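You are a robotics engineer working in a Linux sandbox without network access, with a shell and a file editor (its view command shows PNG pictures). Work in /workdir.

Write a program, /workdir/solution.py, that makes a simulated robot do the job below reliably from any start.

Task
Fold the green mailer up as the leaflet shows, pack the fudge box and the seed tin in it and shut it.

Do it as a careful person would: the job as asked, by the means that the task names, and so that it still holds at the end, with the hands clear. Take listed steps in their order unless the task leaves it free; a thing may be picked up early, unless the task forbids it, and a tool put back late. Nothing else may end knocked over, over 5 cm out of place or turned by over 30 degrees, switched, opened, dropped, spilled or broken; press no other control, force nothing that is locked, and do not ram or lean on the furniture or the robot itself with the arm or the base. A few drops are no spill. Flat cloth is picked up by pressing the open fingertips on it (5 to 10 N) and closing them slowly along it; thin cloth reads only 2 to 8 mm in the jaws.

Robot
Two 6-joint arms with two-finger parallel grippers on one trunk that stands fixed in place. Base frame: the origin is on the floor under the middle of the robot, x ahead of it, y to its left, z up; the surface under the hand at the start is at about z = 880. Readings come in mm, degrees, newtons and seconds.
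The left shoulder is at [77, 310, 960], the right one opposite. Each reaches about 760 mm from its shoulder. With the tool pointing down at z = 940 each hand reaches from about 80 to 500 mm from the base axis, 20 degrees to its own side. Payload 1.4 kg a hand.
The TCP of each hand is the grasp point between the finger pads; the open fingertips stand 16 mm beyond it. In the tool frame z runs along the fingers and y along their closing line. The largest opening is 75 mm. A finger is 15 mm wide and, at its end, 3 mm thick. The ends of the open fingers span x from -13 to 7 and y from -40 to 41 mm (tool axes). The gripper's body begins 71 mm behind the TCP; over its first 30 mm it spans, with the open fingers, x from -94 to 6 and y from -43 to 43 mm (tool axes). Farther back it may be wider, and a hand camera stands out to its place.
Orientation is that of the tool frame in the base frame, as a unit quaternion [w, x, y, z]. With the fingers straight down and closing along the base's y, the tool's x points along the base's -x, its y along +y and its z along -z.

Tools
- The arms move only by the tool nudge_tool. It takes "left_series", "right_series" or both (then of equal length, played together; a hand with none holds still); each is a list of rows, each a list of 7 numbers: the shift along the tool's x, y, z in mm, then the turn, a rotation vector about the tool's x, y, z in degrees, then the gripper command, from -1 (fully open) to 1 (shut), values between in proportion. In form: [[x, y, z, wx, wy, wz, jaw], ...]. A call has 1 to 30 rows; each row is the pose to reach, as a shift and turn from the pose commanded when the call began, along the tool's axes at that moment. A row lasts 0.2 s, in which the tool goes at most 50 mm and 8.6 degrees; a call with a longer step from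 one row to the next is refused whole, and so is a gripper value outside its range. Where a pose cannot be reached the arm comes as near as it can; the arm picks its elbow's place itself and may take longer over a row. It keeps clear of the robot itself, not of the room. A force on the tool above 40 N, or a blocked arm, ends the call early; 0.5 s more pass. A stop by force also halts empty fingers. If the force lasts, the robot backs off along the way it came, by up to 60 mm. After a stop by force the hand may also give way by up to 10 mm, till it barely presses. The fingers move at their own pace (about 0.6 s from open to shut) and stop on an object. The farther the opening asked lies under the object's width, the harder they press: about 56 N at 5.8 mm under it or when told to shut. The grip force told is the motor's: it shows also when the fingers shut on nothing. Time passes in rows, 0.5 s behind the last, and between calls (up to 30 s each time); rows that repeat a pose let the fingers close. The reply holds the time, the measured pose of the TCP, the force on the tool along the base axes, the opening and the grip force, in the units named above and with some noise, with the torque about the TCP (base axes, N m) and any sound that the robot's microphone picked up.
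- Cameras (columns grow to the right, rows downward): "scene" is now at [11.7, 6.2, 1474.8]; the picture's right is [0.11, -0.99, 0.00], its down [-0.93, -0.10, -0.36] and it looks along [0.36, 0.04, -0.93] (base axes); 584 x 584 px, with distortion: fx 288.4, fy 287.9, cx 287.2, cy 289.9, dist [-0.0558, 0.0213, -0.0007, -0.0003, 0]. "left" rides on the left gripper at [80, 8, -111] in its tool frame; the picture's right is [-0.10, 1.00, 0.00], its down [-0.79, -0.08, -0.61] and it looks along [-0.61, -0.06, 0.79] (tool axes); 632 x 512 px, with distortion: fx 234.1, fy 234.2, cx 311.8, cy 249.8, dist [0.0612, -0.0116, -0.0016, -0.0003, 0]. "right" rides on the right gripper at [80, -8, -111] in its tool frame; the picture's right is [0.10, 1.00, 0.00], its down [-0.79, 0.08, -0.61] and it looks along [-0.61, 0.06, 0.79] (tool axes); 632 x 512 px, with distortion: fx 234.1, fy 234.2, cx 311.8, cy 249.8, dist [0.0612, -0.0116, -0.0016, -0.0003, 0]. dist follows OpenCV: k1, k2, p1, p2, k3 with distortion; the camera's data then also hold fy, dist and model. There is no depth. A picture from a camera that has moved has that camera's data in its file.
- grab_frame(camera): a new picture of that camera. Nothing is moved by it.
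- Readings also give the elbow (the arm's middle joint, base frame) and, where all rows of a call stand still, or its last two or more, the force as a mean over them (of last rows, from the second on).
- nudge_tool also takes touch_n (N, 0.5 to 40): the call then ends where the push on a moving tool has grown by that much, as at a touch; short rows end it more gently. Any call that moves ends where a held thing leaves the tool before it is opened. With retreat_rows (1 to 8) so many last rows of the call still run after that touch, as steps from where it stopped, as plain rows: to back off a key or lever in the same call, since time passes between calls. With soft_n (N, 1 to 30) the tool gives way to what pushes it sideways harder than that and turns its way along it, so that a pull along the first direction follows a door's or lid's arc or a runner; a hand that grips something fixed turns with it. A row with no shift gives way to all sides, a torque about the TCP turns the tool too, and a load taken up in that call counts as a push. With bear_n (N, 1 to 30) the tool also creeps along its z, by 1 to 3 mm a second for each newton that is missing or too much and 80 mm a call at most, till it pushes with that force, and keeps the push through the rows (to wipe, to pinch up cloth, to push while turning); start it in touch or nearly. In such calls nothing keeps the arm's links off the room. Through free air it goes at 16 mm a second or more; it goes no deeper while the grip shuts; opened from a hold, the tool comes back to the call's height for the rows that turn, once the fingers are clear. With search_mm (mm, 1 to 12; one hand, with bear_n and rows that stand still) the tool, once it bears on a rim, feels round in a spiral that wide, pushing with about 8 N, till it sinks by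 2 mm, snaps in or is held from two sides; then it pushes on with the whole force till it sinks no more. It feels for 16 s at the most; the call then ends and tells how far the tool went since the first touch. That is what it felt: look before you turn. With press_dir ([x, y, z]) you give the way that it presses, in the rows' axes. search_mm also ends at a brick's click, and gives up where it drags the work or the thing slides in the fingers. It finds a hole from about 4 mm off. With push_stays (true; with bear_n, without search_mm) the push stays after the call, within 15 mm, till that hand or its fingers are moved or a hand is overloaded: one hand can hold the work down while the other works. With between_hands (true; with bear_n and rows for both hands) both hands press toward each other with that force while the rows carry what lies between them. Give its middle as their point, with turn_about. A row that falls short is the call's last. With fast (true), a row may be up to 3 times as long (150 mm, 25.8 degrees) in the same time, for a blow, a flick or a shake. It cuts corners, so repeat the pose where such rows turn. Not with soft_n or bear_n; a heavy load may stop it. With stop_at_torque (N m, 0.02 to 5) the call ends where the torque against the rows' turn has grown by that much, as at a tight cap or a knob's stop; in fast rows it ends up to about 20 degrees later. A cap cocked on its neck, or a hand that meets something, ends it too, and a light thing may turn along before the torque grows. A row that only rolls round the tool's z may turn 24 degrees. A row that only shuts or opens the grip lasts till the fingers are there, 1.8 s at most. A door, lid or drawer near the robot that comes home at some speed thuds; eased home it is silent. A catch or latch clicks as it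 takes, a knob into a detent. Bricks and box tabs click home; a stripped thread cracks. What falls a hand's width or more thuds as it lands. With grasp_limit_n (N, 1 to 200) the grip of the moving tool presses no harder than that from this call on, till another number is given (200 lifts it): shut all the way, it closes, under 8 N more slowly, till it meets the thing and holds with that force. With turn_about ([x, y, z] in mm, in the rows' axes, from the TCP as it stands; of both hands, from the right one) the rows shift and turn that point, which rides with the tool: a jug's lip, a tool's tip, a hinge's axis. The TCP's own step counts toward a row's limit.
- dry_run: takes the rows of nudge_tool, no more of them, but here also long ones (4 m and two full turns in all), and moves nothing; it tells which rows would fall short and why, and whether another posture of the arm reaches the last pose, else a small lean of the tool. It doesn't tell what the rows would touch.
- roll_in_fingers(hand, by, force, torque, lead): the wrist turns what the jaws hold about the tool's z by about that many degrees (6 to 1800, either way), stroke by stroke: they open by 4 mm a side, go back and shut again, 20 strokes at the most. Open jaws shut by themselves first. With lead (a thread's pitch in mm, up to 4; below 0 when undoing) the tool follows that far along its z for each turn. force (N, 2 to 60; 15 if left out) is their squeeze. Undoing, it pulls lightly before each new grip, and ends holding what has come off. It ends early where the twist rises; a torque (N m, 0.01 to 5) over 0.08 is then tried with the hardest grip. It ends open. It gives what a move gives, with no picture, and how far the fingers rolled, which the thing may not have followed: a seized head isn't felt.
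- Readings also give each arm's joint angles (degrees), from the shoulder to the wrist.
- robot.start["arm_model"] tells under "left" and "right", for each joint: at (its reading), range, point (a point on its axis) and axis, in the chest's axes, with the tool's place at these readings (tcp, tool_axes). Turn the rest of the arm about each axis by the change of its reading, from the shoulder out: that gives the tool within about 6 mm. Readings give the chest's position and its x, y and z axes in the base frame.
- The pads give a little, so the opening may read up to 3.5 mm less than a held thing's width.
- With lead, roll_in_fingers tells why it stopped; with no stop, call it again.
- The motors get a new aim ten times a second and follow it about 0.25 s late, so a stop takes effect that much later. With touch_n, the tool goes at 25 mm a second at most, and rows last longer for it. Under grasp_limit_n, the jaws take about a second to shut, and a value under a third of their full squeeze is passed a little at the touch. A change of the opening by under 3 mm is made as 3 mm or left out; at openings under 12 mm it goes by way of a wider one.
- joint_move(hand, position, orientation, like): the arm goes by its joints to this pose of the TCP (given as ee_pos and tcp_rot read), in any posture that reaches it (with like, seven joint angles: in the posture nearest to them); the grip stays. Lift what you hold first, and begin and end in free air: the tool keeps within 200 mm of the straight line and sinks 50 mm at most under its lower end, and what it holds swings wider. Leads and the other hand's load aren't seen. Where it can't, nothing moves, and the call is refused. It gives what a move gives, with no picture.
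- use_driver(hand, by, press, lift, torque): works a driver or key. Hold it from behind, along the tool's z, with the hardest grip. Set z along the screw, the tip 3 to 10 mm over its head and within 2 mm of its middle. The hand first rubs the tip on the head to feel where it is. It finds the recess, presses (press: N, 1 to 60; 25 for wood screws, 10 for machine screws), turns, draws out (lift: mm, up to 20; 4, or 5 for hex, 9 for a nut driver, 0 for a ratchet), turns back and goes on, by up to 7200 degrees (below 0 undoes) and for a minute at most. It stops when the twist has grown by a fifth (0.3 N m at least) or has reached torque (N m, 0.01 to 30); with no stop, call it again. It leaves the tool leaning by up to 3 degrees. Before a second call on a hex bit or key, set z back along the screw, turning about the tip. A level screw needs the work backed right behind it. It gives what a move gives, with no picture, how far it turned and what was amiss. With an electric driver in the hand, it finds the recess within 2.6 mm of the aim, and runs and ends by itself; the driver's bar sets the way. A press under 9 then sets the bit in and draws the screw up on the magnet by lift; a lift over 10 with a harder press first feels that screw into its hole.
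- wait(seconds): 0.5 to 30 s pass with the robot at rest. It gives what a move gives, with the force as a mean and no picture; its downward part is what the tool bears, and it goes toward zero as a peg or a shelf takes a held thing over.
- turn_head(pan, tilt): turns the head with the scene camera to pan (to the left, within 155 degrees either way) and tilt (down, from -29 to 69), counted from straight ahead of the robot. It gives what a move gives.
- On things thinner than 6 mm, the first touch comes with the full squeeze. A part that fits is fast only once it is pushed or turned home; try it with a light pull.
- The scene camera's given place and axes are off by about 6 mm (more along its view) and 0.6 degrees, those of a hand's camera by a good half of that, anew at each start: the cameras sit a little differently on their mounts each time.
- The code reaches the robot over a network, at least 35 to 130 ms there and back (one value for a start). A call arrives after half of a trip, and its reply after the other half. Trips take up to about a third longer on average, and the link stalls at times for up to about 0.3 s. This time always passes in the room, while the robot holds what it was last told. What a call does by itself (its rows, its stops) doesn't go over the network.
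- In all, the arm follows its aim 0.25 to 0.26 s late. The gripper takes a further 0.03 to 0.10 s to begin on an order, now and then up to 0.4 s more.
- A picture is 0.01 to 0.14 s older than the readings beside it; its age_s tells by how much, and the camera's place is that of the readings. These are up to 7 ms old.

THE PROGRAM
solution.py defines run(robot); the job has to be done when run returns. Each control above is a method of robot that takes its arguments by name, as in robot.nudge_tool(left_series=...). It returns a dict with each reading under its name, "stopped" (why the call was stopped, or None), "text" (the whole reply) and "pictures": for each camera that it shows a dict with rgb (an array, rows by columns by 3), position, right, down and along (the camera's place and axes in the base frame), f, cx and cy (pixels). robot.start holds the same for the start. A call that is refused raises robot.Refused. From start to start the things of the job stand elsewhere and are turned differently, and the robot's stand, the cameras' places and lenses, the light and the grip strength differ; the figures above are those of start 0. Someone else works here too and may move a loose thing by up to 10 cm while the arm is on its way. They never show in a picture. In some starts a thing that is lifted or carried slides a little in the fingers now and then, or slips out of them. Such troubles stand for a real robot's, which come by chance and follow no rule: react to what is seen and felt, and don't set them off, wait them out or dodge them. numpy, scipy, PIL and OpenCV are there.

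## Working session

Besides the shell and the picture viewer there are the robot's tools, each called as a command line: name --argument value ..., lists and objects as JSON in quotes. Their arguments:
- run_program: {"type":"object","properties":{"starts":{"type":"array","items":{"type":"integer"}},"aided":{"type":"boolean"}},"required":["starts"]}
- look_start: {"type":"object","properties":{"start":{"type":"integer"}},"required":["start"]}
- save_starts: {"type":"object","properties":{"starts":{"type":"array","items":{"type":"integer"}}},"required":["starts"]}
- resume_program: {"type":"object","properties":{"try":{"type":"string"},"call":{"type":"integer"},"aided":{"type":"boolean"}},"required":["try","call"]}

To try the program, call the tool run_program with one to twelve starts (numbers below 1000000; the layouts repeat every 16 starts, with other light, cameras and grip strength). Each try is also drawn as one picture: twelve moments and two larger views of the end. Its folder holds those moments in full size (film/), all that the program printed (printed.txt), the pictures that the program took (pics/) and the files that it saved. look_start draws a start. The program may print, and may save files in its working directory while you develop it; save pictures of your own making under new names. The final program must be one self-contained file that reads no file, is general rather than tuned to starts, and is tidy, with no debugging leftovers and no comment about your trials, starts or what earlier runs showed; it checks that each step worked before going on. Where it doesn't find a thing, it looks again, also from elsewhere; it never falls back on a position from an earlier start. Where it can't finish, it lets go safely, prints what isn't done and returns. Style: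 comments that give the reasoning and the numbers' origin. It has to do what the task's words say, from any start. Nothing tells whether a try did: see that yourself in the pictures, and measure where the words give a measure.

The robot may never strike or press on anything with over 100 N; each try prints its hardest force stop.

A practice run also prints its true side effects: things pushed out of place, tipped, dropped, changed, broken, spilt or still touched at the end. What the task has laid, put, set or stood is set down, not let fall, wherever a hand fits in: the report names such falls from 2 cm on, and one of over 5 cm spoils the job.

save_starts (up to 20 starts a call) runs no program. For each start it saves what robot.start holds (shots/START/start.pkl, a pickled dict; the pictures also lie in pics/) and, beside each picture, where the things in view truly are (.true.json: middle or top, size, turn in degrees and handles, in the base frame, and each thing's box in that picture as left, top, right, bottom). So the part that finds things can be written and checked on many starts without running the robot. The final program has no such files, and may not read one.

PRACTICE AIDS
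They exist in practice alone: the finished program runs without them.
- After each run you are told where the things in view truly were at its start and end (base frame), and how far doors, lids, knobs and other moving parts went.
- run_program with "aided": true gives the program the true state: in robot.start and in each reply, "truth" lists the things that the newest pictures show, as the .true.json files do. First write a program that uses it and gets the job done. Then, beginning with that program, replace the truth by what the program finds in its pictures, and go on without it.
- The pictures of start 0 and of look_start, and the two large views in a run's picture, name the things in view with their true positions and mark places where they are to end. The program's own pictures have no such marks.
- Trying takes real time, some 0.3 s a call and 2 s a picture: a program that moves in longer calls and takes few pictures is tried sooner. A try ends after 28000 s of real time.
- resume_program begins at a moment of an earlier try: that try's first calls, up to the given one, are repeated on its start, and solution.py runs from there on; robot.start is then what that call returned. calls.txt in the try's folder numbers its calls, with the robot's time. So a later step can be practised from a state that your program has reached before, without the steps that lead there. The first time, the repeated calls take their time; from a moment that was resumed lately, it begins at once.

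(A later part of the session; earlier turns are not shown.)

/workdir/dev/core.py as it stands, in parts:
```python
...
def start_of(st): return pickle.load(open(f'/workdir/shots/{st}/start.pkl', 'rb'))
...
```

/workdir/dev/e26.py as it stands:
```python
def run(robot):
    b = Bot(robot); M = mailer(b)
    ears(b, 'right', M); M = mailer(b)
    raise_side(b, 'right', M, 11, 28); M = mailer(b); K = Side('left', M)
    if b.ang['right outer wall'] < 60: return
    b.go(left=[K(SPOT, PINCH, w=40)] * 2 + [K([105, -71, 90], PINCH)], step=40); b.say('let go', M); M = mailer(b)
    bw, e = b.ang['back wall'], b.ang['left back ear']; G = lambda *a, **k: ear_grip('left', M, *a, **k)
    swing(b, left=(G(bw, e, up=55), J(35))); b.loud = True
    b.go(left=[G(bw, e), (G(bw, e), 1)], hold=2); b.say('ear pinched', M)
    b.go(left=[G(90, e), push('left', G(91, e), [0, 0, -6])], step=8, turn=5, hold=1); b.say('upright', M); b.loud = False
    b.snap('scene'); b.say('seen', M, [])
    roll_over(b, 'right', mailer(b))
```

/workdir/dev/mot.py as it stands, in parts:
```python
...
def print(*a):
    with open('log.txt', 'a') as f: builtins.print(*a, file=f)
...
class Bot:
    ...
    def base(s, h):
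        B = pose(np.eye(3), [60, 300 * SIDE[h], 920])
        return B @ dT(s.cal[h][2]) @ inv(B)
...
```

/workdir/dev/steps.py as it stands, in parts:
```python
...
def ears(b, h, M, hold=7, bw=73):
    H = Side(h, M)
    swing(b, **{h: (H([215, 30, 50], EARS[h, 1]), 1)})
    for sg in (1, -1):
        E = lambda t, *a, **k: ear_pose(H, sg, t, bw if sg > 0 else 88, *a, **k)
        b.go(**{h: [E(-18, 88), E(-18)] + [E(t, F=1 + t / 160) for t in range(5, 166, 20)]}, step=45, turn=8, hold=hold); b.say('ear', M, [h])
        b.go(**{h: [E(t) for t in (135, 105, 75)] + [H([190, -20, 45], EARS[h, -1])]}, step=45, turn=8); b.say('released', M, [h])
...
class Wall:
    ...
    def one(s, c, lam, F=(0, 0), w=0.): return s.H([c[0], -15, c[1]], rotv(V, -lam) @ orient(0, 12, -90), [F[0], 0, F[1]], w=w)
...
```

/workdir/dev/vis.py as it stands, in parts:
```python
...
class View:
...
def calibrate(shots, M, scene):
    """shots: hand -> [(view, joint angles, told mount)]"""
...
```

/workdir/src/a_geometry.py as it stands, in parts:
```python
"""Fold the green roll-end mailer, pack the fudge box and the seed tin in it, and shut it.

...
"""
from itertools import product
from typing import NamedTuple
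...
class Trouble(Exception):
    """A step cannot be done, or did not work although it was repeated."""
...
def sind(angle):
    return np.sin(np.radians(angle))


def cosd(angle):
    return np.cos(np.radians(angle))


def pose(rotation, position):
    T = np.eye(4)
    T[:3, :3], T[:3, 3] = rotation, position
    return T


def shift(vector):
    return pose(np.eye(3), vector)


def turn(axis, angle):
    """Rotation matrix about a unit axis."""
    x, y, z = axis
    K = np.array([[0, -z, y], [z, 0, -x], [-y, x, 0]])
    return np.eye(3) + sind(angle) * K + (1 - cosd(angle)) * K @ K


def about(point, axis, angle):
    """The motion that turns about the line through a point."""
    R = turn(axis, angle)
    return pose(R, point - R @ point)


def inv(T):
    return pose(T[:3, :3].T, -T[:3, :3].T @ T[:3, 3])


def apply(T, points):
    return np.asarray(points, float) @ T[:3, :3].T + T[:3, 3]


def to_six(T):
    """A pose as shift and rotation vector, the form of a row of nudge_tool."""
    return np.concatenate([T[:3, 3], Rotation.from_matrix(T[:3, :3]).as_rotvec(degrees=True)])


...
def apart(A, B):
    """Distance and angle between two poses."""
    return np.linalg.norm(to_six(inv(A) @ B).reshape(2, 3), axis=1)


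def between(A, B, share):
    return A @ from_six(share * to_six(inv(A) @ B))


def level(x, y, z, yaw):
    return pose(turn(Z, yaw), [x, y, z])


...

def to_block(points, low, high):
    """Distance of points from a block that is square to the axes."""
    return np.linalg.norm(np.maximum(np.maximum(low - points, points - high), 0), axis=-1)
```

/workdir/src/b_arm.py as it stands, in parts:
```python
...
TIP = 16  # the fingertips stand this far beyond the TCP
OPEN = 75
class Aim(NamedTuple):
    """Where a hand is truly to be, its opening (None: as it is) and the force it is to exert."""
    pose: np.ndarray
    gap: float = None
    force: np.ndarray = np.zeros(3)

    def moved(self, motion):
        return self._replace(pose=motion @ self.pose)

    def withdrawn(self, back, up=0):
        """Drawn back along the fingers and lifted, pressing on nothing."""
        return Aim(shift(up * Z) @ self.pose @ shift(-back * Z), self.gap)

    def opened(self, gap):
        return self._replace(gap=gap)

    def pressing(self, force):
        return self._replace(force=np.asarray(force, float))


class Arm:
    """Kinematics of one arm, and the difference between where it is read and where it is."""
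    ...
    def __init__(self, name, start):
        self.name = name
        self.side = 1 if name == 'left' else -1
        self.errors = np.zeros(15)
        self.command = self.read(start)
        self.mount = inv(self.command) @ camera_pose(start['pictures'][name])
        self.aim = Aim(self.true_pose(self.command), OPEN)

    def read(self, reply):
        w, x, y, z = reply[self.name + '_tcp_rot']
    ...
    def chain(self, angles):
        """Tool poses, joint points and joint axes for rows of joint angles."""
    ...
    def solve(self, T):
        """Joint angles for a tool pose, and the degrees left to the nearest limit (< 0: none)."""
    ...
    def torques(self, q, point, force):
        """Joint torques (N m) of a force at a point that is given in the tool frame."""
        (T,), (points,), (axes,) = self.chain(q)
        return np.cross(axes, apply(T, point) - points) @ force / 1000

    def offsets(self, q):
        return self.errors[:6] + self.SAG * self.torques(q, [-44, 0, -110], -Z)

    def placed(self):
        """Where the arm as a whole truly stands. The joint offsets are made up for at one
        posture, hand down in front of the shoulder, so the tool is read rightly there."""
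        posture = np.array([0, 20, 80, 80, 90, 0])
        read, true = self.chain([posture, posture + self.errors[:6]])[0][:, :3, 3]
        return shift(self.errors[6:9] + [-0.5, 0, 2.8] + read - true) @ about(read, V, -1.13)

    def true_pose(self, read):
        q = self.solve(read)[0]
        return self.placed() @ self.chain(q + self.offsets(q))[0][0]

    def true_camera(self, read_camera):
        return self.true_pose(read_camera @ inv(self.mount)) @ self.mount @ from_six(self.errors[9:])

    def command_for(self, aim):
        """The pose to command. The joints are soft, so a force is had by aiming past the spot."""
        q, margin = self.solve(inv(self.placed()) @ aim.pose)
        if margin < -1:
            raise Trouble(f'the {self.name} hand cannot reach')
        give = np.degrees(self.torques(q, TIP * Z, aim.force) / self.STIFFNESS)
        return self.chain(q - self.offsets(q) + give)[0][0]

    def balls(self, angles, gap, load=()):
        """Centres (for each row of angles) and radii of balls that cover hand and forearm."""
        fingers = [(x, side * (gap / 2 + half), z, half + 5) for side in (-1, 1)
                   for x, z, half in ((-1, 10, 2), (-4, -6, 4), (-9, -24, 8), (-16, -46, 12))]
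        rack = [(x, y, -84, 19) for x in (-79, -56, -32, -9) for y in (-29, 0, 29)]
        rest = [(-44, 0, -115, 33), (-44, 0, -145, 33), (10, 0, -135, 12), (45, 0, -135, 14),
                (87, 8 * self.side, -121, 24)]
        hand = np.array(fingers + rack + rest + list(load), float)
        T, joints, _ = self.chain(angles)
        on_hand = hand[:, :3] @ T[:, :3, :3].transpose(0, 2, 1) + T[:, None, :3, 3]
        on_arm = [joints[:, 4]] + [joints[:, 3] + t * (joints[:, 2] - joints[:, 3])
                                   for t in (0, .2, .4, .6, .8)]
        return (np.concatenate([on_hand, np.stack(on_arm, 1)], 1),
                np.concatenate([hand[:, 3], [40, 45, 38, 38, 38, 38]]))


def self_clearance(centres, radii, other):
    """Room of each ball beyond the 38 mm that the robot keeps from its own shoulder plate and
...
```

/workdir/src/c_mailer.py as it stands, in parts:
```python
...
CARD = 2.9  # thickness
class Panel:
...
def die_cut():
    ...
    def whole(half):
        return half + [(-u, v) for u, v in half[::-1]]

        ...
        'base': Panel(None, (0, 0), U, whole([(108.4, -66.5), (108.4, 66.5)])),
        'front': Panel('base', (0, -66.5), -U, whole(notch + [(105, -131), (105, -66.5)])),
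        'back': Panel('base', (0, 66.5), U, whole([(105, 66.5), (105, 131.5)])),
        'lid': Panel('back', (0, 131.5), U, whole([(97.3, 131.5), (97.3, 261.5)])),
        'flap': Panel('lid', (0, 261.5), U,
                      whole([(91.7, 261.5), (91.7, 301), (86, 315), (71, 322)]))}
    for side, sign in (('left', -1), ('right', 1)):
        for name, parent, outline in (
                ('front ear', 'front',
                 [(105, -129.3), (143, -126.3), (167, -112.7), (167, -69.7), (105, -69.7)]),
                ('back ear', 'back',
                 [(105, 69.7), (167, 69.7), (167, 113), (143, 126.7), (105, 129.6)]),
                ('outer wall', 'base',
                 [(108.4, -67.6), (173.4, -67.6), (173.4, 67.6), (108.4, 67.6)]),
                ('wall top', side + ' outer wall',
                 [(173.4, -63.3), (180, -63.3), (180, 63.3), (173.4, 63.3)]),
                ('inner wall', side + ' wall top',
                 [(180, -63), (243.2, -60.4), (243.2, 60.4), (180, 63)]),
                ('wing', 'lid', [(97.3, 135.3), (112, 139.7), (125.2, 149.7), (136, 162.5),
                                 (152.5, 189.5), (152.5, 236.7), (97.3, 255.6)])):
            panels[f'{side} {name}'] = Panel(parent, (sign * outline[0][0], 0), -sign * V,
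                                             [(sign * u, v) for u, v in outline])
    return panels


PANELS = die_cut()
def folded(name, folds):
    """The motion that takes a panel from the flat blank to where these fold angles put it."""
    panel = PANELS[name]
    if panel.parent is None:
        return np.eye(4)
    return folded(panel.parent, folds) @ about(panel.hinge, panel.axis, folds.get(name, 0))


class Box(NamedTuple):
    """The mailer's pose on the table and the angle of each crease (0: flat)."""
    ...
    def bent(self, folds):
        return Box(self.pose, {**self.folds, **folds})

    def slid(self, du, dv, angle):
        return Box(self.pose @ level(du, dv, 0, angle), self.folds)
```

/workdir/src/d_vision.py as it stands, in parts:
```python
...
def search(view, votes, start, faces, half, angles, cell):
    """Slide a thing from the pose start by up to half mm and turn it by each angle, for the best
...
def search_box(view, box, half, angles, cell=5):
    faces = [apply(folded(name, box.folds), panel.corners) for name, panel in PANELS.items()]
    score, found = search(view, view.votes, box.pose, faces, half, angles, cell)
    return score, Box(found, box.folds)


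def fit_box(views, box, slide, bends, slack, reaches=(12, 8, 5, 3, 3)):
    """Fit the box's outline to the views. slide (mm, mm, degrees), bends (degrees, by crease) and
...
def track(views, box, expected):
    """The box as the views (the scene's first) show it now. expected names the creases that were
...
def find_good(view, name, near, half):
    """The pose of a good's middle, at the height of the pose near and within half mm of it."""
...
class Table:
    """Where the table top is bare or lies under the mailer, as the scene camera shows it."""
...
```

```bash
cd /workdir && python3 - <<'E'
s = open('src/b_arm.py').read()
a = s.index('    def command_for'); b = s.index('    def balls')
s = s[:a] + '''    def angles_for(self, aim):
        """The joint angles to command, and the degrees left to a limit. The joints are soft, so
        a force is had by aiming past the spot."""
        q, margin = self.solve(inv(self.placed()) @ aim.pose)
        q += np.degrees(self.torques(q, TIP * Z, aim.force) / self.STIFFNESS) - self.offsets(q)
        return q, min(margin, (q - self.LOW).min(), (self.HIGH - q).min())

    def command_for(self, aim):
        q, margin = self.angles_for(aim)
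        if margin < -1:
            raise Trouble(f'the {self.name} hand cannot reach')
        return self.chain(q)[0][0]

''' + s[b:]
s = s.replace('''    """Where a hand is truly to be, its opening (None: as it is) and the force it is to exert."""
    pose: np.ndarray
    gap: float = None
''', '''    """Where a hand is truly to be, its opening and the force that it is to exert."""
    pose: np.ndarray
    gap: float
''')
s = s.replace('''        self.aim = Aim(self.true_pose(self.command), OPEN)
''', '''        self.aim = Aim(self.true_pose(self.command), OPEN)
        self.adrift = True  # command is a reading, which is some mm off what the robot holds
''')
open('src/b_arm.py', 'w').write(s)
s = open('src/c_mailer.py').read()
s = s.replace('''        return Box(self.pose @ level(du, dv, 0, angle), self.folds)
''', '''        return Box(self.pose @ level(du, dv, 0, angle), self.folds)

    def aim(self, arm, tip, axes, gap=0, force=(0, 0, 0)):
        """An aim from the point between the fingertips, the tool's axes and a force in the box
        frame. They are written for the right hand and mirrored for the left one."""
        mirror = np.array([-arm.side, 1, 1])
        axes = mirror[:, None] * axes * [1, -arm.side, 1]
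        return Aim(self.pose @ pose(axes, mirror * tip - TIP * axes[:, 2]), gap,
                   self.pose[:3, :3] @ (mirror * force))
''')
open('src/c_mailer.py', 'w').write(s)
s = open('src/a_geometry.py').read()
s = s.replace('from itertools import product', 'import re\nfrom itertools import product')
s = s.replace('''def to_block(''', '''def leaning(inward, backward, azimuth):
    """Axes of the right tool in the box frame. The fingers point down, tilted toward the box's
    middle and toward the lid. The camera rides inward (azimuth 0), in front (-90) or outward."""
    across = np.cross(-Z, [-sind(inward) / cosd(inward), sind(backward) / cosd(backward), -1])
    slope = np.linalg.norm(across)
    tilt = turn(across / (slope + 1e-12), np.degrees(np.arctan(slope)))
    return tilt @ turn(Z, -azimuth) @ turn(V, 180)


def to_block(''')
open('src/a_geometry.py', 'w').write(s)
E
cat > src/e_motion.py <<'E'
# ------------------------------------------------------------------------------------ motion

def plan_route(arm, first, last, room):
    """Rows of joint angles from first to last that keep the hand's balls 28 mm from everything,
    or less near the two ends. room gives each ball's clearance for rows of angles."""
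    lever = np.array([7, 7, 6, 5, 3.5, 2.5])  # mm that a degree of each joint moves the hand
    at_first, at_last = room(np.array([first, last]))

    def trace(via, step):
        corners = np.vstack([first, via, last])
        way = np.cumsum(np.r_[0, np.linalg.norm(np.diff(corners, axis=0) * lever, axis=1) + 1e-6])
        along = np.linspace(0, way[-1], int(way[-1] / step) + 3)
        return np.column_stack([np.interp(along, way, q) for q in corners.T]), along

    def judge(via):
        angles, along = trace(via, 22)
        gain = 0.2 * along[:, None]
        wanted = np.minimum(28, np.minimum(at_first + gain, at_last + gain[::-1]))
        short = np.maximum(wanted - room(angles), 0).max(1)
        return along[-1] + 2 * (short**2).sum(), short.max(), via

    # Three corners are shaken at random: now as detours of the tool, now as small changes.
    rng = np.random.default_rng(0)
    ends = arm.chain([first, last])[0]
    cost, short, via = judge(first + np.outer([.2, .5, .8], last - first))
    for k in range(1200):
        if short < 4 and (k == 0 or k > 330):
            break
        if k % 400 < 120:
            shares = np.sort(rng.choice([0, .25, .5, .75, 1], 3))
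            detours = rng.uniform([-130, -60, 0], [40, 60, 150]) * rng.random((3, 1))
            trial = [arm.solve(shift(d) @ between(*ends, s))[0] for s, d in zip(shares, detours)]
        else:
            corners = np.vstack([first, via, last])
            straighter = ((corners[:-2] + corners[2:]) / 2 - via) * rng.random(6)
            shake = rng.normal(size=6) * rng.choice([12, 35, 90]) / lever
            trial = via + (shake if k % 2 else straighter) * rng.choice([0, .5, 1], size=(3, 1))
        cost, short, via = min((cost, short, via), judge(np.clip(trial, arm.LOW + 4, arm.HIGH - 4)),
                               key=lambda verdict: verdict[0])
    if short > 18:
        raise Trouble(f'there is no free way for the {arm.name} hand')
    return trace(via, 4)[0]


class Body:
    """The robot: moves its two arms round the mailer and takes its pictures."""

    def __init__(self, robot):
        self.robot, self.reply = robot, robot.start
        self.left, self.right = self.arms = [Arm(name, robot.start) for name in ('left', 'right')]
        self.scene_error = np.eye(4)
        # Until it is found, only the height counts: that of an ordinary table.
        self.box = Box(level(400, 150, 740, -90), {})

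    def other(self, arm):
        return self.right if arm is self.left else self.left

    def width(self, arm):
        return self.reply[arm.name + '_width']

    def picture(self, camera):
        return View(self.robot.grab_frame(camera=camera)['pictures'][camera])

    def view(self, arm=None):
        """A picture of an arm's camera or of the scene camera, from where that truly is."""
        view = self.picture(arm.name if arm else 'scene')
        view.pose = arm.true_camera(view.pose) if arm else view.pose @ self.scene_error
        return view

    def ease(self, stance):
        """The least room that the aims of a stance (by arm) leave: degrees to a joint's limit, or
        mm to the robot itself, or from the table to all of the hand behind the fingers."""
        rooms, balls = [], {arm: (np.zeros((1, 3)), 0) for arm in self.arms}
        for arm, aim in stance.items():
            angles, margin = arm.angles_for(aim)
            (centres,), radii = arm.balls(angles, aim.gap)
            balls[arm] = centres, radii
            rooms += [margin, (centres[:, 2] - radii)[8:].min() - self.box.pose[2, 3]]
        return min(rooms + [self_clearance(*balls[arm], balls[self.other(arm)]).min()
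                            for arm in stance])

    def choose(self, options, stances):
        """The first option whose stances leave ample room, or else the one that leaves most."""
        best, most = None, -5  # the balls are about 5 mm bigger than the hand
        for option in options:
            room = np.inf
            for stance in stances(option):
                room = min(room, self.ease(stance))
                if room <= most:
                    break
            else:
                best, most = option, room
                if most > 10:
                    break
        if best is None:
            raise Trouble('it is out of reach')
        return best

    def play(self, rows, **options):
        """Send rows of aims (by arm); the shorter series holds its last aim."""
        count = max(map(len, rows.values()))
        rows = {arm: aims + aims[-1:] * (count - len(aims)) for arm, aims in rows.items()}
        commands = {arm: [arm.command_for(aim) for aim in aims] for arm, aims in rows.items()}
        for first in range(0, count, 30):
            part = range(first, min(first + 30, count))
            self.reply = self.robot.nudge_tool(**options, **{
                arm.name + '_series': [[*to_six(inv(arm.command) @ commands[arm][k]).tolist(),
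                                        float(1 - 2 * rows[arm][k].gap / OPEN)] for k in part]
                for arm in rows})
            for arm in rows:
                arm.aim, arm.command = rows[arm][part[-1]], commands[arm][part[-1]]
            if self.reply['stopped'] or 'out of reach' in self.reply['text']:
                # The robot now counts its rows from where the hands have got to.
                for arm in rows:
                    arm.command, arm.adrift = arm.read(self.reply), True
                    arm.aim = Aim(arm.true_pose(arm.command), arm.aim.gap)
                # Jaws that slide along a panel look to the robot as if they had lost it.
                slid = re.search(r'row (\d+) .*held thing left', self.reply['text'])
                if not slid:
                    raise Trouble(self.reply['stopped'] or 'a hand fell short of its aim')
                done = first + int(slid[1]) - 1
                return self.move({arm: aims[done:] for arm, aims in rows.items()}, **options)

    def move(self, ways, step=20, swing=7, hold=0, **options):
        """Take each arm straight through its aims, by at most step mm and swing degrees in a row
        (0.2 s), and stay for hold rows. An aim's opening is asked for all the way to it."""
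        rows = {arm: [] for arm in ways}
        for arm, aims in ways.items():
            for last, aim in zip([arm.aim] + aims, aims):
                span = apart(arm.command_for(last), arm.command_for(aim))
                count = int((span / [step, swing]).max()) + 1
                rows[arm] += [Aim(between(last.pose, aim.pose, share), aim.gap,
                                  last.force + share * (aim.force - last.force))
                              for share in np.arange(1, count + 1) / count]
        count = max(map(len, rows.values())) + hold
        self.play({arm: aims + aims[-1:] * (count - len(aims)) for arm, aims in rows.items()},
                  **options)

    def travel(self, arm, goal, load=()):
        """Take a hand through free air to a goal. load: balls that cover what it carries."""
        cloud = cKDTree(self.box.cloud()[::3])
        other = self.other(arm)
        (others,), other_radii = other.balls(other.solve(other.aim.pose)[0], other.aim.gap)
        gap = max(self.width(arm), goal.gap)

        def room(angles):
            centres, radii = arm.balls(angles, gap, load)
            # Besides the mailer: the goods on the table (30 mm high), and the room to the right
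            # of the table and behind the work, where the counter and the leaflet stand.
            to_things = np.min([cloud.query(centres, distance_upper_bound=90)[0],
                                centres[..., 2] - self.box.pose[2, 3] - 30,
                                to_block(centres, [-999, -999, 0], [999, -470, 960]),
                                to_block(centres, [680, -999, 0], [999, 999, 1000])], axis=0)
            to_self = self_clearance(centres, radii, (others[::2], other_radii[::2]))
            return np.minimum(to_things - radii, to_self + 13)

        arm.command_for(goal)  # raises if it is out of reach
        poses = arm.chain(plan_route(arm, arm.solve(arm.aim.pose)[0], arm.solve(goal.pose)[0],
                                     room))[0]
        # Fast rows of up to 70 mm and 17 degrees, with a soft start and end.
        way = np.cumsum([0] + [(apart(*pair) / [70, 17]).max() for pair in zip(poses, poses[1:])])
        time = np.linspace(0, 1, int(way[-1] * 1.25) + 3)[1:-1]
        stations = way[-1] * (0.55 * time + 0.45 * (1 - np.cos(np.pi * time)) / 2)
        rows = [Aim(poses[k], goal.gap) for k in np.searchsorted(way, stations)]
        self.play({arm: rows + [goal] * 2}, fast=True)
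        if arm.adrift:
            # Only this call takes a pose outright, so it brings the two commands together again.
            x, y, z, w = Rotation.from_matrix(arm.command[:3, :3]).as_quat().tolist()
            self.reply = self.robot.joint_move(
                hand=arm.name, position=arm.command[:3, 3].tolist(), orientation=[w, x, y, z],
                like=self.reply[arm.name + '_joint angles'])
            arm.adrift = False

    def release(self, arm, gap=38):
        """Stop pressing, open the jaws and draw the hand back along its fingers."""
        loose = Aim(arm.aim.pose, max(gap, arm.aim.gap))
        back, up = self.choose([(60, 5), (45, 25), (20, 50), (0, 5)],
                               lambda way: [{arm: loose.withdrawn(*way)}])
        self.move({arm: [loose] * 3 + [loose.withdrawn(back, up)]}, step=25, grasp_limit_n=200)


E
cat > src/f_job.py <<'E'
# --------------------------------------------------------------------------------------- job

class Packer(Body):
    """The job. Every step begins and ends with both hands free."""

    def __init__(self, robot):
        super().__init__(robot)
        self.seen = {}  # the folds as last seen; self.box has them as they should be by now
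        self.table = None
        self.packed = set()

    # ----------------------------------------------------------------------- looking and checking

    def aim(self, *arguments, **options):
        return self.box.aim(*arguments, **options)

    def fold(self, name):
        return self.box.folds.get(name, 0)

    def expect(self, folds):
        self.box = self.box.bent(folds)

    def look(self):
        views = [self.view()] + [self.view(arm) for arm in self.arms]
        expected = {name: self.fold(name) for name in PANELS
                    if self.fold(name) != self.seen.get(name, 0)}
        self.box = track(views, Box(self.box.pose, self.seen), expected)
        self.seen = self.box.folds

    def approach(self, arm, stand_off):
        """Travel to an aim near the mailer (given as a function, since the mailer may be moved
        meanwhile) and look, until the hand stands where it should."""
        for _ in range(3):
            aim = stand_off()
            self.travel(arm, aim)
            self.look()
            if apart(aim.pose, stand_off().pose)[0] < 15:
                return
        raise Trouble('the mailer does not lie still')

    def park(self, arm):
        """Out of the scene camera's way, beside the table's middle."""
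        spot = [300, 480, 970] if arm is self.left else [270, -380, 980]
        self.travel(arm, Aim(pose(turn(V, 180), spot), OPEN))

    def watch(self, arm):
        """Beside the mailer, where the hand's camera sees the walls and the lid edge-on."""
        site = Box(level(*self.box.pose[:3, 3], -90), {})
        aims = [site.aim(arm, (215, v, 160), leaning(68, backward, 0), OPEN)
                for v, backward in ((0, 0), (-50, 40), (40, -30), (-100, 55))]
        self.travel(arm, self.choose(aims, lambda aim: [{arm: aim}]))

    def step(self, what, action, done):
        """Do an action, stand back and look, and repeat it if it has not worked."""
        for _ in range(3):
            if done():
                return
            try:
                action()
            except (Trouble, self.robot.Refused) as trouble:
                print(f'{what}: {trouble}')
                for arm in self.arms:
                    self.release(arm)
            for arm in self.arms:
                self.watch(arm)
            self.look()
        if not done():
            raise Trouble('it did not work in three goes')

    # ------------------------------------------------------------------------------- getting ready

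    def find_blank(self):
        """The flat blank by the scene camera as it is read, turning the head if need be."""
        for pan in (None, 10, 50, -30):
            if pan is not None:
                self.robot.turn_head(pan=pan, tilt=65)
            view = self.picture('scene')
            rough = search_box(view, self.box, 400, np.arange(-180, 180, 5), cell=8)[1]
            score, blank = search_box(view, rough, 20, np.arange(-4, 5), cell=3)
            if score > 0.6:
                return view, blank
        raise Trouble('the mailer is not to be seen')

    def viewpoints(self, arm):
        """Five postures like those of the work, as unlike each other as can be, from which the
        hand's camera sees a good part of the blank past the fingers."""
        rng = np.random.default_rng(0)
        site, cloud = Box(level(*self.box.pose[:3, 3], -90), {}), self.box.cloud()
        aims = []
        for _ in range(400):
            aim = site.aim(arm, rng.uniform([-40, -90, 75], [200, 90, 150]),
                           leaning(*rng.uniform([0, -15, -200], [60, 40, 20])), OPEN)
            x, y, z = apply(inv(aim.pose @ arm.mount), cloud).T
            visible = (np.abs(x) < 1.25 * z) & (y > -z) & (y < 0.4 * np.abs(x) - 0.1 * z)
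            if visible.mean() > 0.45 and self.ease({arm: aim}) > 20:
                aims.append(aim)
        if len(aims) < 5:
            raise Trouble(f'the mailer lies out of reach of the {arm.name} hand')
        angles = np.array([arm.solve(aim.pose)[0] for aim in aims])
        angles /= angles.std(0)
        chosen = [np.linalg.norm(angles - angles.mean(0), axis=1).argmin()]
        while len(chosen) < 5:
            chosen.append(np.linalg.norm(angles[:, None] - angles[chosen], axis=2).min(1).argmax())
        return [aims[k] for k in sorted(chosen, key=lambda k: angles[k, 5])]

    def get_ready(self):
        """Calibrate arms and cameras on the flat blank, which must lie still meanwhile."""
        for arm in self.arms:
            self.park(arm)
        _, blank = self.find_blank()
        for _ in range(3):
            self.box, shots = blank, {arm: [] for arm in self.arms}
            for arm in self.arms:
                for aim in self.viewpoints(arm):
                    self.travel(arm, aim)
                    shots[arm].append(self.picture(arm.name))
                self.park(arm)
            scene, blank = self.find_blank()
            if (apart(blank.pose, self.box.pose) < [6, 2.5]).all():
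                break
        else:
            raise Trouble('the mailer does not lie still')
        self.box = calibrate(shots, blank)
        for arm in self.arms:
            arm.aim = Aim(arm.true_pose(arm.command), OPEN)
        read = scene.pose
        fit_box([scene], self.box, (0, 0, 0), {}, (6, 0.6), (14, 10, 6, 4, 3, 3))
        self.scene_error = inv(read) @ scene.pose
        self.table = Table(scene, self.box)

    # ---------------------------------------------------------------------------- moving the mailer

    def pinch(self, arm, grip):
        """Close the open jaws on card; empty they would read 0, on one layer they read 2."""
        self.move({arm: [grip.opened(arm.aim.gap), grip.opened(0)]}, step=25, hold=2)
        if self.width(arm) < 0.8:
            raise Trouble(f'the {arm.name} hand has missed the card')

    def free_site(self, x, y):
        """The place nearest to x, y, with the lid pointing away from the robot, to which the
        mailer can be slid without meeting anything or leaving the table."""
        cloud = Box(np.eye(4), self.box.folds).cloud()
        handle = shift([75, -68, 0])  # where it is held

        def room(site, share):
            at = between(self.box.pose @ handle, site @ handle, share) @ inv(handle)
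            return self.table.room(apply(at, cloud))

        now = min(room(self.box.pose, 0) - 2, 4)
        changes = product(range(-50, 51, 10), range(-40, 141, 10), range(-20, 21, 5))
        for dx, dy, angle in sorted(changes, key=lambda d: np.linalg.norm(np.multiply(d, (1.5, 1, 4)))):
            site = level(x + dx, y + dy, self.box.pose[2, 3], angle - 90)
            if room(site, 1) > 9 and min(room(site, s) for s in np.arange(0.1, 1, 0.1)) >= now:
                return site
        raise Trouble('there is no room on the table')

    def hold_front(self, arm, site=None, reach=75):
        """Pinch the front wall reach mm from its middle, slide the mailer to the site if one is
        given, and hold it down. Returns the aim of that grip."""
        def grip(box, option):
            return box.aim(arm, (option[0], -68, 30), leaning(option[1], 3, option[2]))

        boxes = [self.box] if site is None else [self.box, Box(site, {})]
        option = self.choose(product((reach, 35), (28, 40, 15), (180, 0)),
                             lambda option: [{arm: grip(box, option)} for box in boxes])
        self.approach(arm, lambda: grip(self.box, option).withdrawn(66).opened(40))
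        self.pinch(arm, grip(self.box, option))
        if site is not None:
            self.box = Box(site, self.box.folds)
            self.move({arm: [grip(self.box, option).moved(shift(2 * Z))]}, step=16, swing=5)
        self.move({arm: [grip(self.box, option).pressing(-6 * Z)]})
        return grip(self.box, option)

    def tilted(self, arm, grip, roll, pitch):
        """A grip turned so that it rolls the mailer over the base's edge on this hand's side.
        The weight hangs behind a grip on the front wall; pitch bends that wall to bear it."""
        motion = about([-108 * arm.side, 0, 0], V, -roll * arm.side) @ about([0, -66.5, 1.5], U, pitch)
        return grip.moved(shift(Z) @ self.box.pose @ motion @ inv(self.box.pose))

    def push(self, arm, name, folds, point, axes, force=0):
        """The aim of shut fingers behind a point of a panel, with the creases at these angles."""
        frame = folded(name, {**self.box.folds, **folds})
        return self.aim(arm, apply(frame, (*point, CARD / 2 - 7)), axes, 0, force * frame[:3, 2])

    def press_base(self, arm, u, v, axes, force=24):
        """Shut fingers on the base, which then holds some 10 N sideways by friction."""
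        return self.aim(arm, (u, v, CARD + 2), axes, 0, -force * Z)

    # ---------------------------------------------------------------------------- front and back

    def raise_front(self):
        """No finger gets under flat card. So one pad is pressed against the wall's cut edge, which
        it lifts by friction; from 50 degrees on the edge slides up the pad and the tip is behind it."""
        def on_arc(arm, u, lean, azimuth, angle, force=7.5, off=0, drop=0):
            radius = np.interp(angle, [40, 80], [64.5, 53])
            gap = np.interp(angle, [70, 110], [OPEN, 22])
            pad = apply(folded('front', {'front': angle}), (u, -66.5 - radius, 0))
            # The finger's corner is lower than its middle; 6 degrees of pitch lift the other one.
            tip = pad + [0, gap / 2 - off, gap / 2 * sind(6) + 6 * sind(lean) - drop]
            toward = [0, sind(max(angle, 90)), cosd(max(angle, 90))]
            return self.aim(arm, tip, turn(U, 6) @ leaning(lean, 0, azimuth), gap,
                            force * np.array(toward))

        def stances(option):
            (arm, *how), (u, v, *axes) = option
            holder = self.press_base(self.other(arm), u, v, leaning(*axes))
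            return [{arm: on_arc(arm, *how, angle, force), self.other(arm): holder}
                    for angle, force in ((150, 7.5), (0, 0), (60, 7.5), (100, 7.5))]

        folders = [(arm, u, lean, azimuth) for lean, u in ((15, 45), (28, 60), (28, 85), (42, 85))
                   for arm in (self.right, self.left) for azimuth in (180, 0)]
        holders = [(20, 40, 45, -15, 180), (30, 40, 45, -15, 0), (30, 40, 45, 0, -60)]
        how, (u, v, *axes) = self.choose(product(folders, holders), stances)
        arm, holder = how[0], self.other(how[0])
        self.approach(holder, lambda: self.press_base(holder, u, v, leaning(*axes)).withdrawn(0, 45))
        press = self.press_base(holder, u, v, leaning(*axes))
        self.move({holder: [press.withdrawn(0, 3), press]})
        start = self.fold('front')
        self.approach(arm, lambda: on_arc(*how, start, 0, off=9, drop=-45))
        self.expect({'front': 85})
        self.move({arm: [on_arc(*how, start, 0, off=8, drop=-8), on_arc(*how, start, 0, off=6, drop=5)]},
                  step=15)
        self.move({arm: [on_arc(*how, start, force, drop=3) for force in (2, 7.5)]}, step=7, hold=1)
        self.move({arm: [on_arc(*how, angle, drop=1) for angle in np.arange(start + 3, 62, 5)]}, step=8)
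        self.move({arm: [on_arc(*how, angle) for angle in np.linspace(max(start, 60), 155, 12)[1:]]},
                  step=14, hold=20)
        self.move({arm: [on_arc(*how, angle, 0) for angle in (140, 120, 100, 85, 70)]
                   + [on_arc(*how, 70, 0, drop=-40)], holder: [press]}, step=25)
        self.move({holder: [press.withdrawn(0, 50)]})

    def raise_back(self):
        """The right hand tips the mailer so that a left finger gets under the lid's wing. That
        finger swings lid and back wall over, while the right hand holds the base down."""
        left, right = self.left, self.right
        under, behind = turn(V, 52) @ leaning(0, 12, -90), leaning(55, 15, -45)

        def on_arc(angle, force=1.5, lid=None):
            # The lid's own crease gives by about a tenth of the wall's angle.
            share = min(angle / 40, 1)
            axes = between(pose(under, Z), pose(behind, Z), share)[:3, :3]
            return self.push(left, 'lid', {'back': angle, 'lid': angle / 10 if lid is None else lid},
                             (128 - 28 * share, 210), axes, force)

        start = self.fold('back')
        if start < 20:
            grip = self.hold_front(right, self.free_site(355, 130))
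            self.approach(left, lambda: self.aim(left, (185, 213, 45), under))
            self.move({left: [self.aim(left, (178, 213, 6), under)],
                       right: [self.tilted(right, grip, 9, 10)]}, step=30, hold=1)
            self.move({left: [self.aim(left, (128, 213, 6), under)]})
            self.move({left: [on_arc(10, 0)], right: [grip]}, hold=1)
            self.release(right)
            start = 10
        else:
            self.approach(left, lambda: on_arc(self.fold('back') - 15, 0, 0).withdrawn(80))
            self.move({left: [on_arc(start - 15, 0, 0)]})
        press = self.press_base(right, 45, -32, leaning(40, 10, -75))
        self.travel(right, press.withdrawn(85))
        self.move({right: [press.withdrawn(5), press]}, step=25)
        self.expect({'back': 68, 'lid': 3, 'left wing': 20})
        self.move({left: [on_arc(angle) for angle in np.linspace(start, 125, 11)[1:]]}, step=30, hold=20)
        self.move({left: [on_arc(angle, 0, 4) for angle in (110, 90, 70, 52)]
                   + [on_arc(52, 0, 4).withdrawn(90)]}, step=30)
        self.move({right: [press.withdrawn(85)]}, step=25)

    # ------------------------------------------------------------------------------ ears and sides

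    def ears_in(self, arm):
        return min(self.fold(f'{arm.name} {wall} ear') for wall in ('back', 'front')) > 62

    def fold_ears(self, arm):
        """Sweep the two ears on this hand's side in to 165 degrees, which leaves about 85."""
        # The mailer lies nearer the left arm, so the wrists need different postures.
        postures = {self.left: [(30, 22, -15), (35, 0, -15)],
                    self.right: [(45, 25, 150), (40, 0, 195)]}[arm]
        back_axes, front_axes = (leaning(*posture) for posture in postures)
        self.approach(arm, lambda: self.aim(arm, (215, 30, 65), back_axes))
        for wall, sign, axes in (('back', 1, back_axes), ('front', -1, front_axes)):
            def behind(angle, force=0, radius=50):
                name = f'right {wall} ear'
                return self.push(arm, name, {name: angle}, (105 + radius, 86 * sign), axes, force)

            self.expect({f'{arm.name} {wall} ear': 82})
            self.move({arm: [behind(-18, radius=88), behind(-18)]
                       + [behind(angle, 1 + angle / 160) for angle in range(5, 166, 20)]},
                      step=45, swing=8, hold=7)
            self.move({arm: [behind(angle) for angle in (135, 105, 75)]
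                       + [self.aim(arm, (190, -20, 45), front_axes)]}, step=45, swing=8)

    def fold_left_ears(self):
        self.hold_front(self.right, self.free_site(390, 130))
        self.fold_ears(self.left)
        self.release(self.right)

    def fold_right_ears(self):
        self.hold_front(self.left)
        self.fold_ears(self.right)
        self.release(self.left)

    def at_side(self, arm, u, z, lean, gap=0, force=(0, 0)):
        """An aim in the cross-section of a side wall, with the jaws closing in that plane. The
        gripper's body points toward the lid, so it is tilted away from it."""
        return self.aim(arm, (u, -20, z), turn(V, lean) @ leaning(0, 18, -90), gap,
                        (force[0], 0, force[1]))

    def astride_side(self, arm, inner, outer, force):
        """The same, given by the places (u, z) of the two fingertips."""
        du, dz = np.subtract(outer, inner)
        return self.at_side(arm, *np.add(inner, outer) / 2, np.degrees(np.arctan2(-dz, du)),
                            np.hypot(du, dz), force)

    def raise_side(self, arm, grip, roll, pitch, height):
        """The other hand tips the mailer by its grip; a finger goes under the side at this height
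        and stands it up, and the jaws take it between them."""
        holder = self.other(arm)
        self.approach(arm, lambda: self.at_side(arm, 268, height + 35, 52))
        self.move({arm: [self.at_side(arm, 265, height, 52)],
                   holder: [self.tilted(holder, grip, roll, pitch)]}, step=30, hold=1)
        self.move({arm: [self.at_side(arm, 222, height, 52)]})
        arc = [self.at_side(arm, 108.4 + 112 * cosd(angle) + 4 * sind(angle),
                            1.5 + 112 * sind(angle) - 4 * cosd(angle), 52 - max(angle - 70, 0) / 4,
                            force=(-sind(angle), cosd(angle)))
               for angle in (12 + height / 3, 28, 42, 56, 70, 85, 98)]
        self.expect({f'{arm.name} outer wall': 90, f'{arm.name} wall top': 28,
                     f'{arm.name} inner wall': 15})
        self.move({arm: arc, holder: [self.tilted(holder, grip, 0, pitch).pressing(-8 * Z)]}, step=30)
        self.move({arm: [self.astride_side(arm, (73, 100), (118, 56), (-1.5, -1))],
                   holder: [self.tilted(holder, grip, 0, -0.4 * pitch).pressing(-5 * Z)]}, step=12)

    def roll_over(self, arm):
        """The outer finger backs the wall, the inner one rolls its top over the ears. Squeezed at
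        its foot, the inner wall's tabs click into the slots of the base."""
        self.expect({f'{arm.name} {name}': angle for name, angle in (
            ('front ear', 90), ('back ear', 90), ('wall top', 81), ('inner wall', 99))})
        self.expect({'front': 89.5, 'back': 89.5})
        self.move({arm: [self.astride_side(arm, (58, 76), (111, 43), (0, -2)),
                         self.astride_side(arm, (55, 58), (111, 33), (0, -2))]}, step=16)
        self.move({arm: [self.astride_side(arm, (57, 38), (111, 22), (0, -1)),
                         self.astride_side(arm, (72, 17), (111, 13), (0, 0))]}, step=16)
        for u in (102, 103, 104):
            self.move({arm: [self.at_side(arm, u - 3, 10, -2, 30)]}, step=16, hold=1)
            self.move({arm: [self.at_side(arm, u, 10, 0)]}, hold=3)
            # Outer wall, ear and inner wall lie within 9.5 mm once the tabs are over their slots.
            if self.width(arm) < 12:
                break
        self.move({arm: [self.at_side(arm, 105, 11, 0)] * 2
                   + [self.at_side(arm, 105, 9, 0, force=(0, -11))]}, step=6, hold=1, grasp_limit_n=7)
        self.move({arm: [self.at_side(arm, 105, 8, 0, 30), self.at_side(arm, 105, 25, 0, 30)]},
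                  step=10, hold=1, grasp_limit_n=200)

    def side_locked(self, arm):
        angles = [self.fold(f'{arm.name} {name}') for name in ('outer wall', 'wall top', 'inner wall')]
        return angles[0] > 82 and sum(angles) > 255

    def lock_right_side(self):
        """The back wall still leans out and holds its ear too high for the side to roll over it.
        So the left hand pulls it upright by the other ear."""
        left, right = self.left, self.right

        def on_ear(wall):
            frame = folded('right back ear', {'back': wall, 'right back ear': self.fold('left back ear')})
            flat = turn(U, -90) @ turn(V, 90) @ turn(Z, 0) @ np.eye(3)
            along = np.array([-sind(38), -cosd(38), 0])
            x = np.array([cosd(38), -sind(38), 0])
            flat = np.column_stack([x, np.cross(along, x), along])
            return self.aim(left, apply(frame, (149, 110.5, CARD / 2)), frame[:3, :3] @ flat)

        self.raise_side(right, self.hold_front(left), 11.5, 10, 30)
        self.release(left)
        self.approach(left, lambda: on_ear(self.fold('back')).withdrawn(55).opened(35))
        self.pinch(left, on_ear(self.fold('back')))
        self.move({left: [on_ear(90), on_ear(91).pressing(-6 * Z)]}, step=8, swing=5, hold=1)
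        self.expect({'back': 90})
        self.look()
        self.roll_over(right)
        self.release(right)
        self.release(left, 35)

    def hold_right_side(self):
        right = self.right
        self.approach(right, lambda: self.at_side(right, 105, 25, 0, 40).withdrawn(65))
        grip = self.at_side(right, 105, 25, 0)
        self.pinch(right, grip)
        self.move({right: [grip.pressing(-6 * Z)]})
        return grip

    def lock_left_side(self):
        grip = self.hold_right_side()
        if not self.ears_in(self.left):
            self.fold_ears(self.left)
        self.raise_side(self.left, grip, 8, 0, 6)
        self.look()
        self.roll_over(self.left)
        self.release(self.left)
        # Packing and shutting need the mailer midway between the arms.
        self.watch(self.left)
        site = self.free_site(385, 55)
        grip = grip.moved(site @ inv(self.box.pose))
        self.box = Box(site, self.box.folds)
        self.move({self.right: [grip.moved(shift(3 * Z)), grip]}, step=15, swing=5, hold=1)
        self.release(self.right)

    # -------------------------------------------------------------------------------------- goods

    def find(self, name):
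        """Look for a good with the scene camera: with the arms aside, and with the head turned."""
        near = level(430, -50, self.box.pose[2, 3] + BOARD + GOODS[name][2] / 2, 0)
        for pan in (None, None, -30, 10):
            good = find_good(self.view(), name, near, 380)
            if good is not None:
                return good
            for arm in self.arms:
                self.park(arm)
            if pan is not None:
                self.robot.turn_head(pan=pan, tilt=65)
        raise Trouble(f'the {name} is not to be seen')

    def pack(self, name, u):
        """Take a good by its long sides and set it down u mm to the right of the base's middle."""
        arm, axes = self.right, leaning(0, 28, -90)  # leaning away from the open lid

        def grip():
            foot = good @ shift(-GOODS[name][2] / 2 * Z)
            aims = [Box(foot @ level(0, 0, 0, angle), {}).aim(arm, (0, 0, 5), axes, OPEN)
                    for angle in (90, -90)]
            return max(aims, key=lambda aim: self.ease({arm: aim}))

        def place():
            return self.aim(arm, (u, 2, CARD + 5), axes)

        def check_grip():
            if self.width(arm) < GOODS[name][1] - 7:
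                raise Trouble(f'the {name} is not in the hand')

        self.park(arm)
        good = self.find(name)
        for _ in range(4):
            self.travel(arm, grip().withdrawn(55, 30))
            before, good = good, find_good(self.view(arm), name, good, 120)
            if good is None:
                good = self.find(name)
            elif apart(before, good)[0] < 15:
                break
        else:
            raise Trouble(f'the {name} does not lie still')
        self.move({arm: [grip().withdrawn(0, 30), grip()]}, step=25, hold=1)
        # 9 N carry it safely and leave the light carton whole.
        self.move({arm: [arm.aim.opened(0)]}, grasp_limit_n=9)
        check_grip()
        self.move({arm: [arm.aim.withdrawn(0, 65)]}, step=25)
        load = [(x, 0, 12 - x / 2, 32) for x in (-30, 0, 30)]
        self.travel(arm, place().withdrawn(0, 80), load)
        check_grip()
        self.look()
        self.move({arm: [place().withdrawn(0, 75), place().withdrawn(0, 15), place()]}, hold=1)
        self.move({arm: [place().opened(63)] * 2}, grasp_limit_n=200)
        self.move({arm: [place().opened(63).withdrawn(20, 55)]}, step=30)

    def is_packed(self, name):
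        """Whether the scene camera shows the good on the base, clear of walls and wings."""
        near = self.box.pose @ shift((CARD + GOODS[name][2] / 2) * Z)
        good = find_good(self.view(), name, near, 60)
        if good is None:
            return False
        corners = GOODS[name] * [(.5, .5, 0), (-.5, .5, 0), (-.5, -.5, 0), (.5, -.5, 0)]
        return bool((np.abs(apply(inv(near) @ good, corners)[:, :2]) < [88, 72]).all())

    # ---------------------------------------------------------------------------------------- lid

    def on_panel(self, name, folds, u, v, inside=0):
        """A point of the blank, inside mm off the middle of the card, with these folds changed."""
        return apply(folded(name, {**self.box.folds, **folds}), (u, v, CARD / 2 + inside))

    def on_flap(self, angle=None):
        """The left hand's grip on the tuck flap, when that is bent to the angle."""
        folds = {'flap': self.fold('flap') if angle is None else angle}
        axes = turn(U, self.fold('back') + self.fold('lid') + folds['flap'] - 90) @ leaning(50, 0, 0)
        return self.aim(self.left, self.on_panel('flap', folds, 60, 286.5), axes)

    def take_flap(self):
        self.approach(self.left, lambda: self.on_flap().withdrawn(60).opened(50))
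        self.pinch(self.left, self.on_flap())

    def fold_wing(self, arm):
        """The open jaws come from behind the wing and slide over the lid's edge, which wedges the
        wing in; shut, they press it flat against the lid. It springs back to about 100 degrees."""
        def fork(u, inside, gap=62):
            axes = turn(U, self.fold('back') + self.fold('lid') - 90) @ leaning(*posture)
            return self.aim(arm, self.on_panel('lid', {}, u, 193.5, inside), axes, gap)

        posture = (75, 0, 180) if arm is self.right else (55, 0, 0)
        self.approach(arm, lambda: fork(180, -48))
        self.expect({arm.name + ' wing': 170})
        self.move({arm: [fork(140, -48), fork(130, -10), fork(100, 8)]}, step=18)
        self.move({arm: [fork(68, 8)]}, step=12)
        self.move({arm: [fork(68, 2, 0)]}, hold=3)
        return [fork(68, 2)] * 3 + [fork(110, 8), fork(160, 0)]

    def fold_lid_edges(self):
        left, right = self.left, self.right
        self.take_flap()
        right_off = self.fold_wing(right)
        self.release(left)
        left_off = self.fold_wing(left)
        self.move({left: [left.aim]}, hold=15)
        self.expect({'left wing': 100})
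        self.move({left: left_off}, step=16)
        self.take_flap()
        angles = np.arange(self.fold('flap'), 116, 8)
        self.move({left: [self.on_flap(angle) for angle in angles]}, hold=5)
        self.move({left: [self.on_flap(angle) for angle in (100, 85, 72, 63)]})
        self.expect({'flap': 63, 'right wing': 100})
        self.release(left)
        self.move({right: right_off}, step=16)

    def lid_edges_in(self):
        return min(self.fold('left wing'), self.fold('right wing')) > 86 and self.fold('flap') > 48

    def shut(self):
        """The flap has to be bent past square to get in behind the front wall. So the left hand
        presses the lid half down, takes the corner of lid and flap between its jaws and squeezes
        it while it guides the flap in; a right finger keeps the mailer from sliding away."""
        left, right = self.left, self.right
        flap = self.fold('flap')

        def jaws(pitch):
            return turn(U, pitch) @ leaning(27, 0, 180)

        def one_finger(point, side, pitch, gap, force):
            tip = point + side * gap / 2 * np.array([0, cosd(pitch), sind(pitch)])
            return self.aim(left, tip, jaws(pitch), gap, force)

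        def on_corner(lid, off, force=(0, 0, 0)):
            point = self.on_panel('flap', {'lid': lid, 'flap': flap}, 0, 275.5, -1.5) + off * Z
            return one_finger(point, 1, 15 - lid / 4, 68, force)

        def astride(lid, flap, force=0):
            back = self.on_panel('lid', {'lid': lid}, 0, 221.5, -1.5)
            front = self.on_panel('flap', {'lid': lid, 'flap': flap}, 0, 301.5, -1.5)
            return self.aim(left, (back + front) / 2, jaws(lid + flap / 2 - 90),
                            np.linalg.norm(back - front), force * V)

        def on_lid(lid, pitch, force=0, off=0):
            point = self.on_panel('lid', {'lid': lid}, 0, 221.5, -1.5 - off)
            return one_finger(point, -1, pitch, 50, -force * Z)

        def backstop(force=0, off=0):
            return self.aim(right, (25, 71 + off, 42), leaning(50, -15, -80), 0, -force * V)

        self.approach(left, lambda: on_corner(self.fold('lid'), 25))
        start = self.fold('lid')
        self.move({left: [on_corner(start, 2, (0, -1, -5))]
                   + [on_corner(lid, 0, (0, -1.5, lid / 10 - 8)) for lid in (8, 16, 25, 37, 50)
                      if lid > start] + [astride(56, flap)]}, step=12)
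        self.expect({'lid': 52, 'flap': 72})
        self.approach(right, lambda: backstop(off=24).withdrawn(45))
        self.move({right: [backstop(off=13), backstop()]})
        for way, force in ([(52, 85)], 2), ([(55, 97), (57, 109)], 4), ([(66, 109)], 4), ([(73, 108)], 3):
            self.move({left: [astride(*angles, force) for angles in way], right: [backstop(force)]},
                      step=12, hold=1)
        self.expect({'lid': 90, 'flap': 90})
        self.move({left: [on_lid(74, 25), on_lid(77, 10), on_lid(84, 0), on_lid(90, -8, 3),
                          on_lid(91, -8, 10)]}, step=8, hold=6)
        self.move({left: [on_lid(90, -8, off=off) for off in (0, 8, 25, 60)],
                   right: [backstop(off=20), backstop(off=24).withdrawn(45)]}, step=12)

    def steps(self):
        """What is to be done, how, and what shows that it is done."""
        return [
            ('raise the front wall', self.raise_front, lambda: self.fold('front') > 80),
            ('raise the back wall', self.raise_back, lambda: self.fold('back') > 57),
            ('fold the left ears in', self.fold_left_ears, lambda: self.ears_in(self.left)),
            ('fold the right ears in', self.fold_right_ears, lambda: self.ears_in(self.right)),
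            ('lock the right side', self.lock_right_side, lambda: self.side_locked(self.right)),
            ('lock the left side', self.lock_left_side, lambda: self.side_locked(self.left)),
            ('pack the fudge box', lambda: self.pack('fudge box', -34),
             lambda: self.is_packed('fudge box')),
            ('pack the seed tin', lambda: self.pack('seed tin', 38),
             lambda: self.is_packed('seed tin')),
            ('fold wings and flap in', self.fold_lid_edges, self.lid_edges_in),
            ('shut the lid', self.shut, lambda: self.fold('lid') > 86 and self.fold('flap') > 80)]


def run(robot):
    packer = Packer(robot)
    steps = packer.steps()
    try:
        packer.get_ready()
        while steps:
            packer.step(*steps[0])
            steps.pop(0)
    except (Trouble, robot.Refused) as trouble:
        print(f'Stopped: {trouble}. Not done: {"; ".join(step[0] for step in steps)}.')
E
grep -n "def tool" -A3 dev/mot.py | head -5; python3 - <<'E'
import os; os.chdir('/workdir/dev')
exec(open('core.py').read())
new = dict(globals())
old = {}; exec('STATE=None\n' + ''.join(open(f).read() for f in ['kin.py', 'clear.py', 'mot.py', 'vis.py', 'setup.py', 'lab.py', 'geo.py', 'plan.py', 'steps.py']), old)
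s = start_of(0); M = level(390, 100, 740, -80); box = Box(M, {})
for h in ('left', 'right'):
    arm = Arm(h, s)
    print(np.abs(box.aim(arm, (50, 20, 30), leaning(30, 22, -15)).pose - old['Side'](h, M)([50, 20, 30], (30, 22, -15))).max(),
          np.abs(box.aim(arm, (200, -15, 30), turn(V, 52) @ leaning(0, 12, -90)).pose - old['Wall'](h, M).one((200, 30), 52)[0]).max())
G = old['ear_grip']('left', M, 70, 80); F = folded('right back ear', {'back': 70, 'right back ear': 80})
along = np.array([-sind(38), -cosd(38), 0]); x = np.array([cosd(38), -sind(38), 0]); flat = np.column_stack([x, np.cross(along, x), along])
print(np.abs(box.aim(Arm('left', s), apply(F, (149, 110.5, CARD / 2)), F[:3, :3] @ flat).pose - G).max(), np.abs(flat - turn(Z, -38) @ turn(U, 90)).max())
E
```

```text
10:def tool(zdir, xhint):
11-    z = unit(zdir); x = unit(np.asarray(xhint, float) - z * (z @ xhint))
12-    return np.array([x, np.cross(z, x), z]).T
13-
9.265477274311706e-12 1.5006662579253316e-11
1.1851852832478471e-11 1.6086687537608668e-11
2.7755575615628914e-16 1.1102230246251565e-16
```

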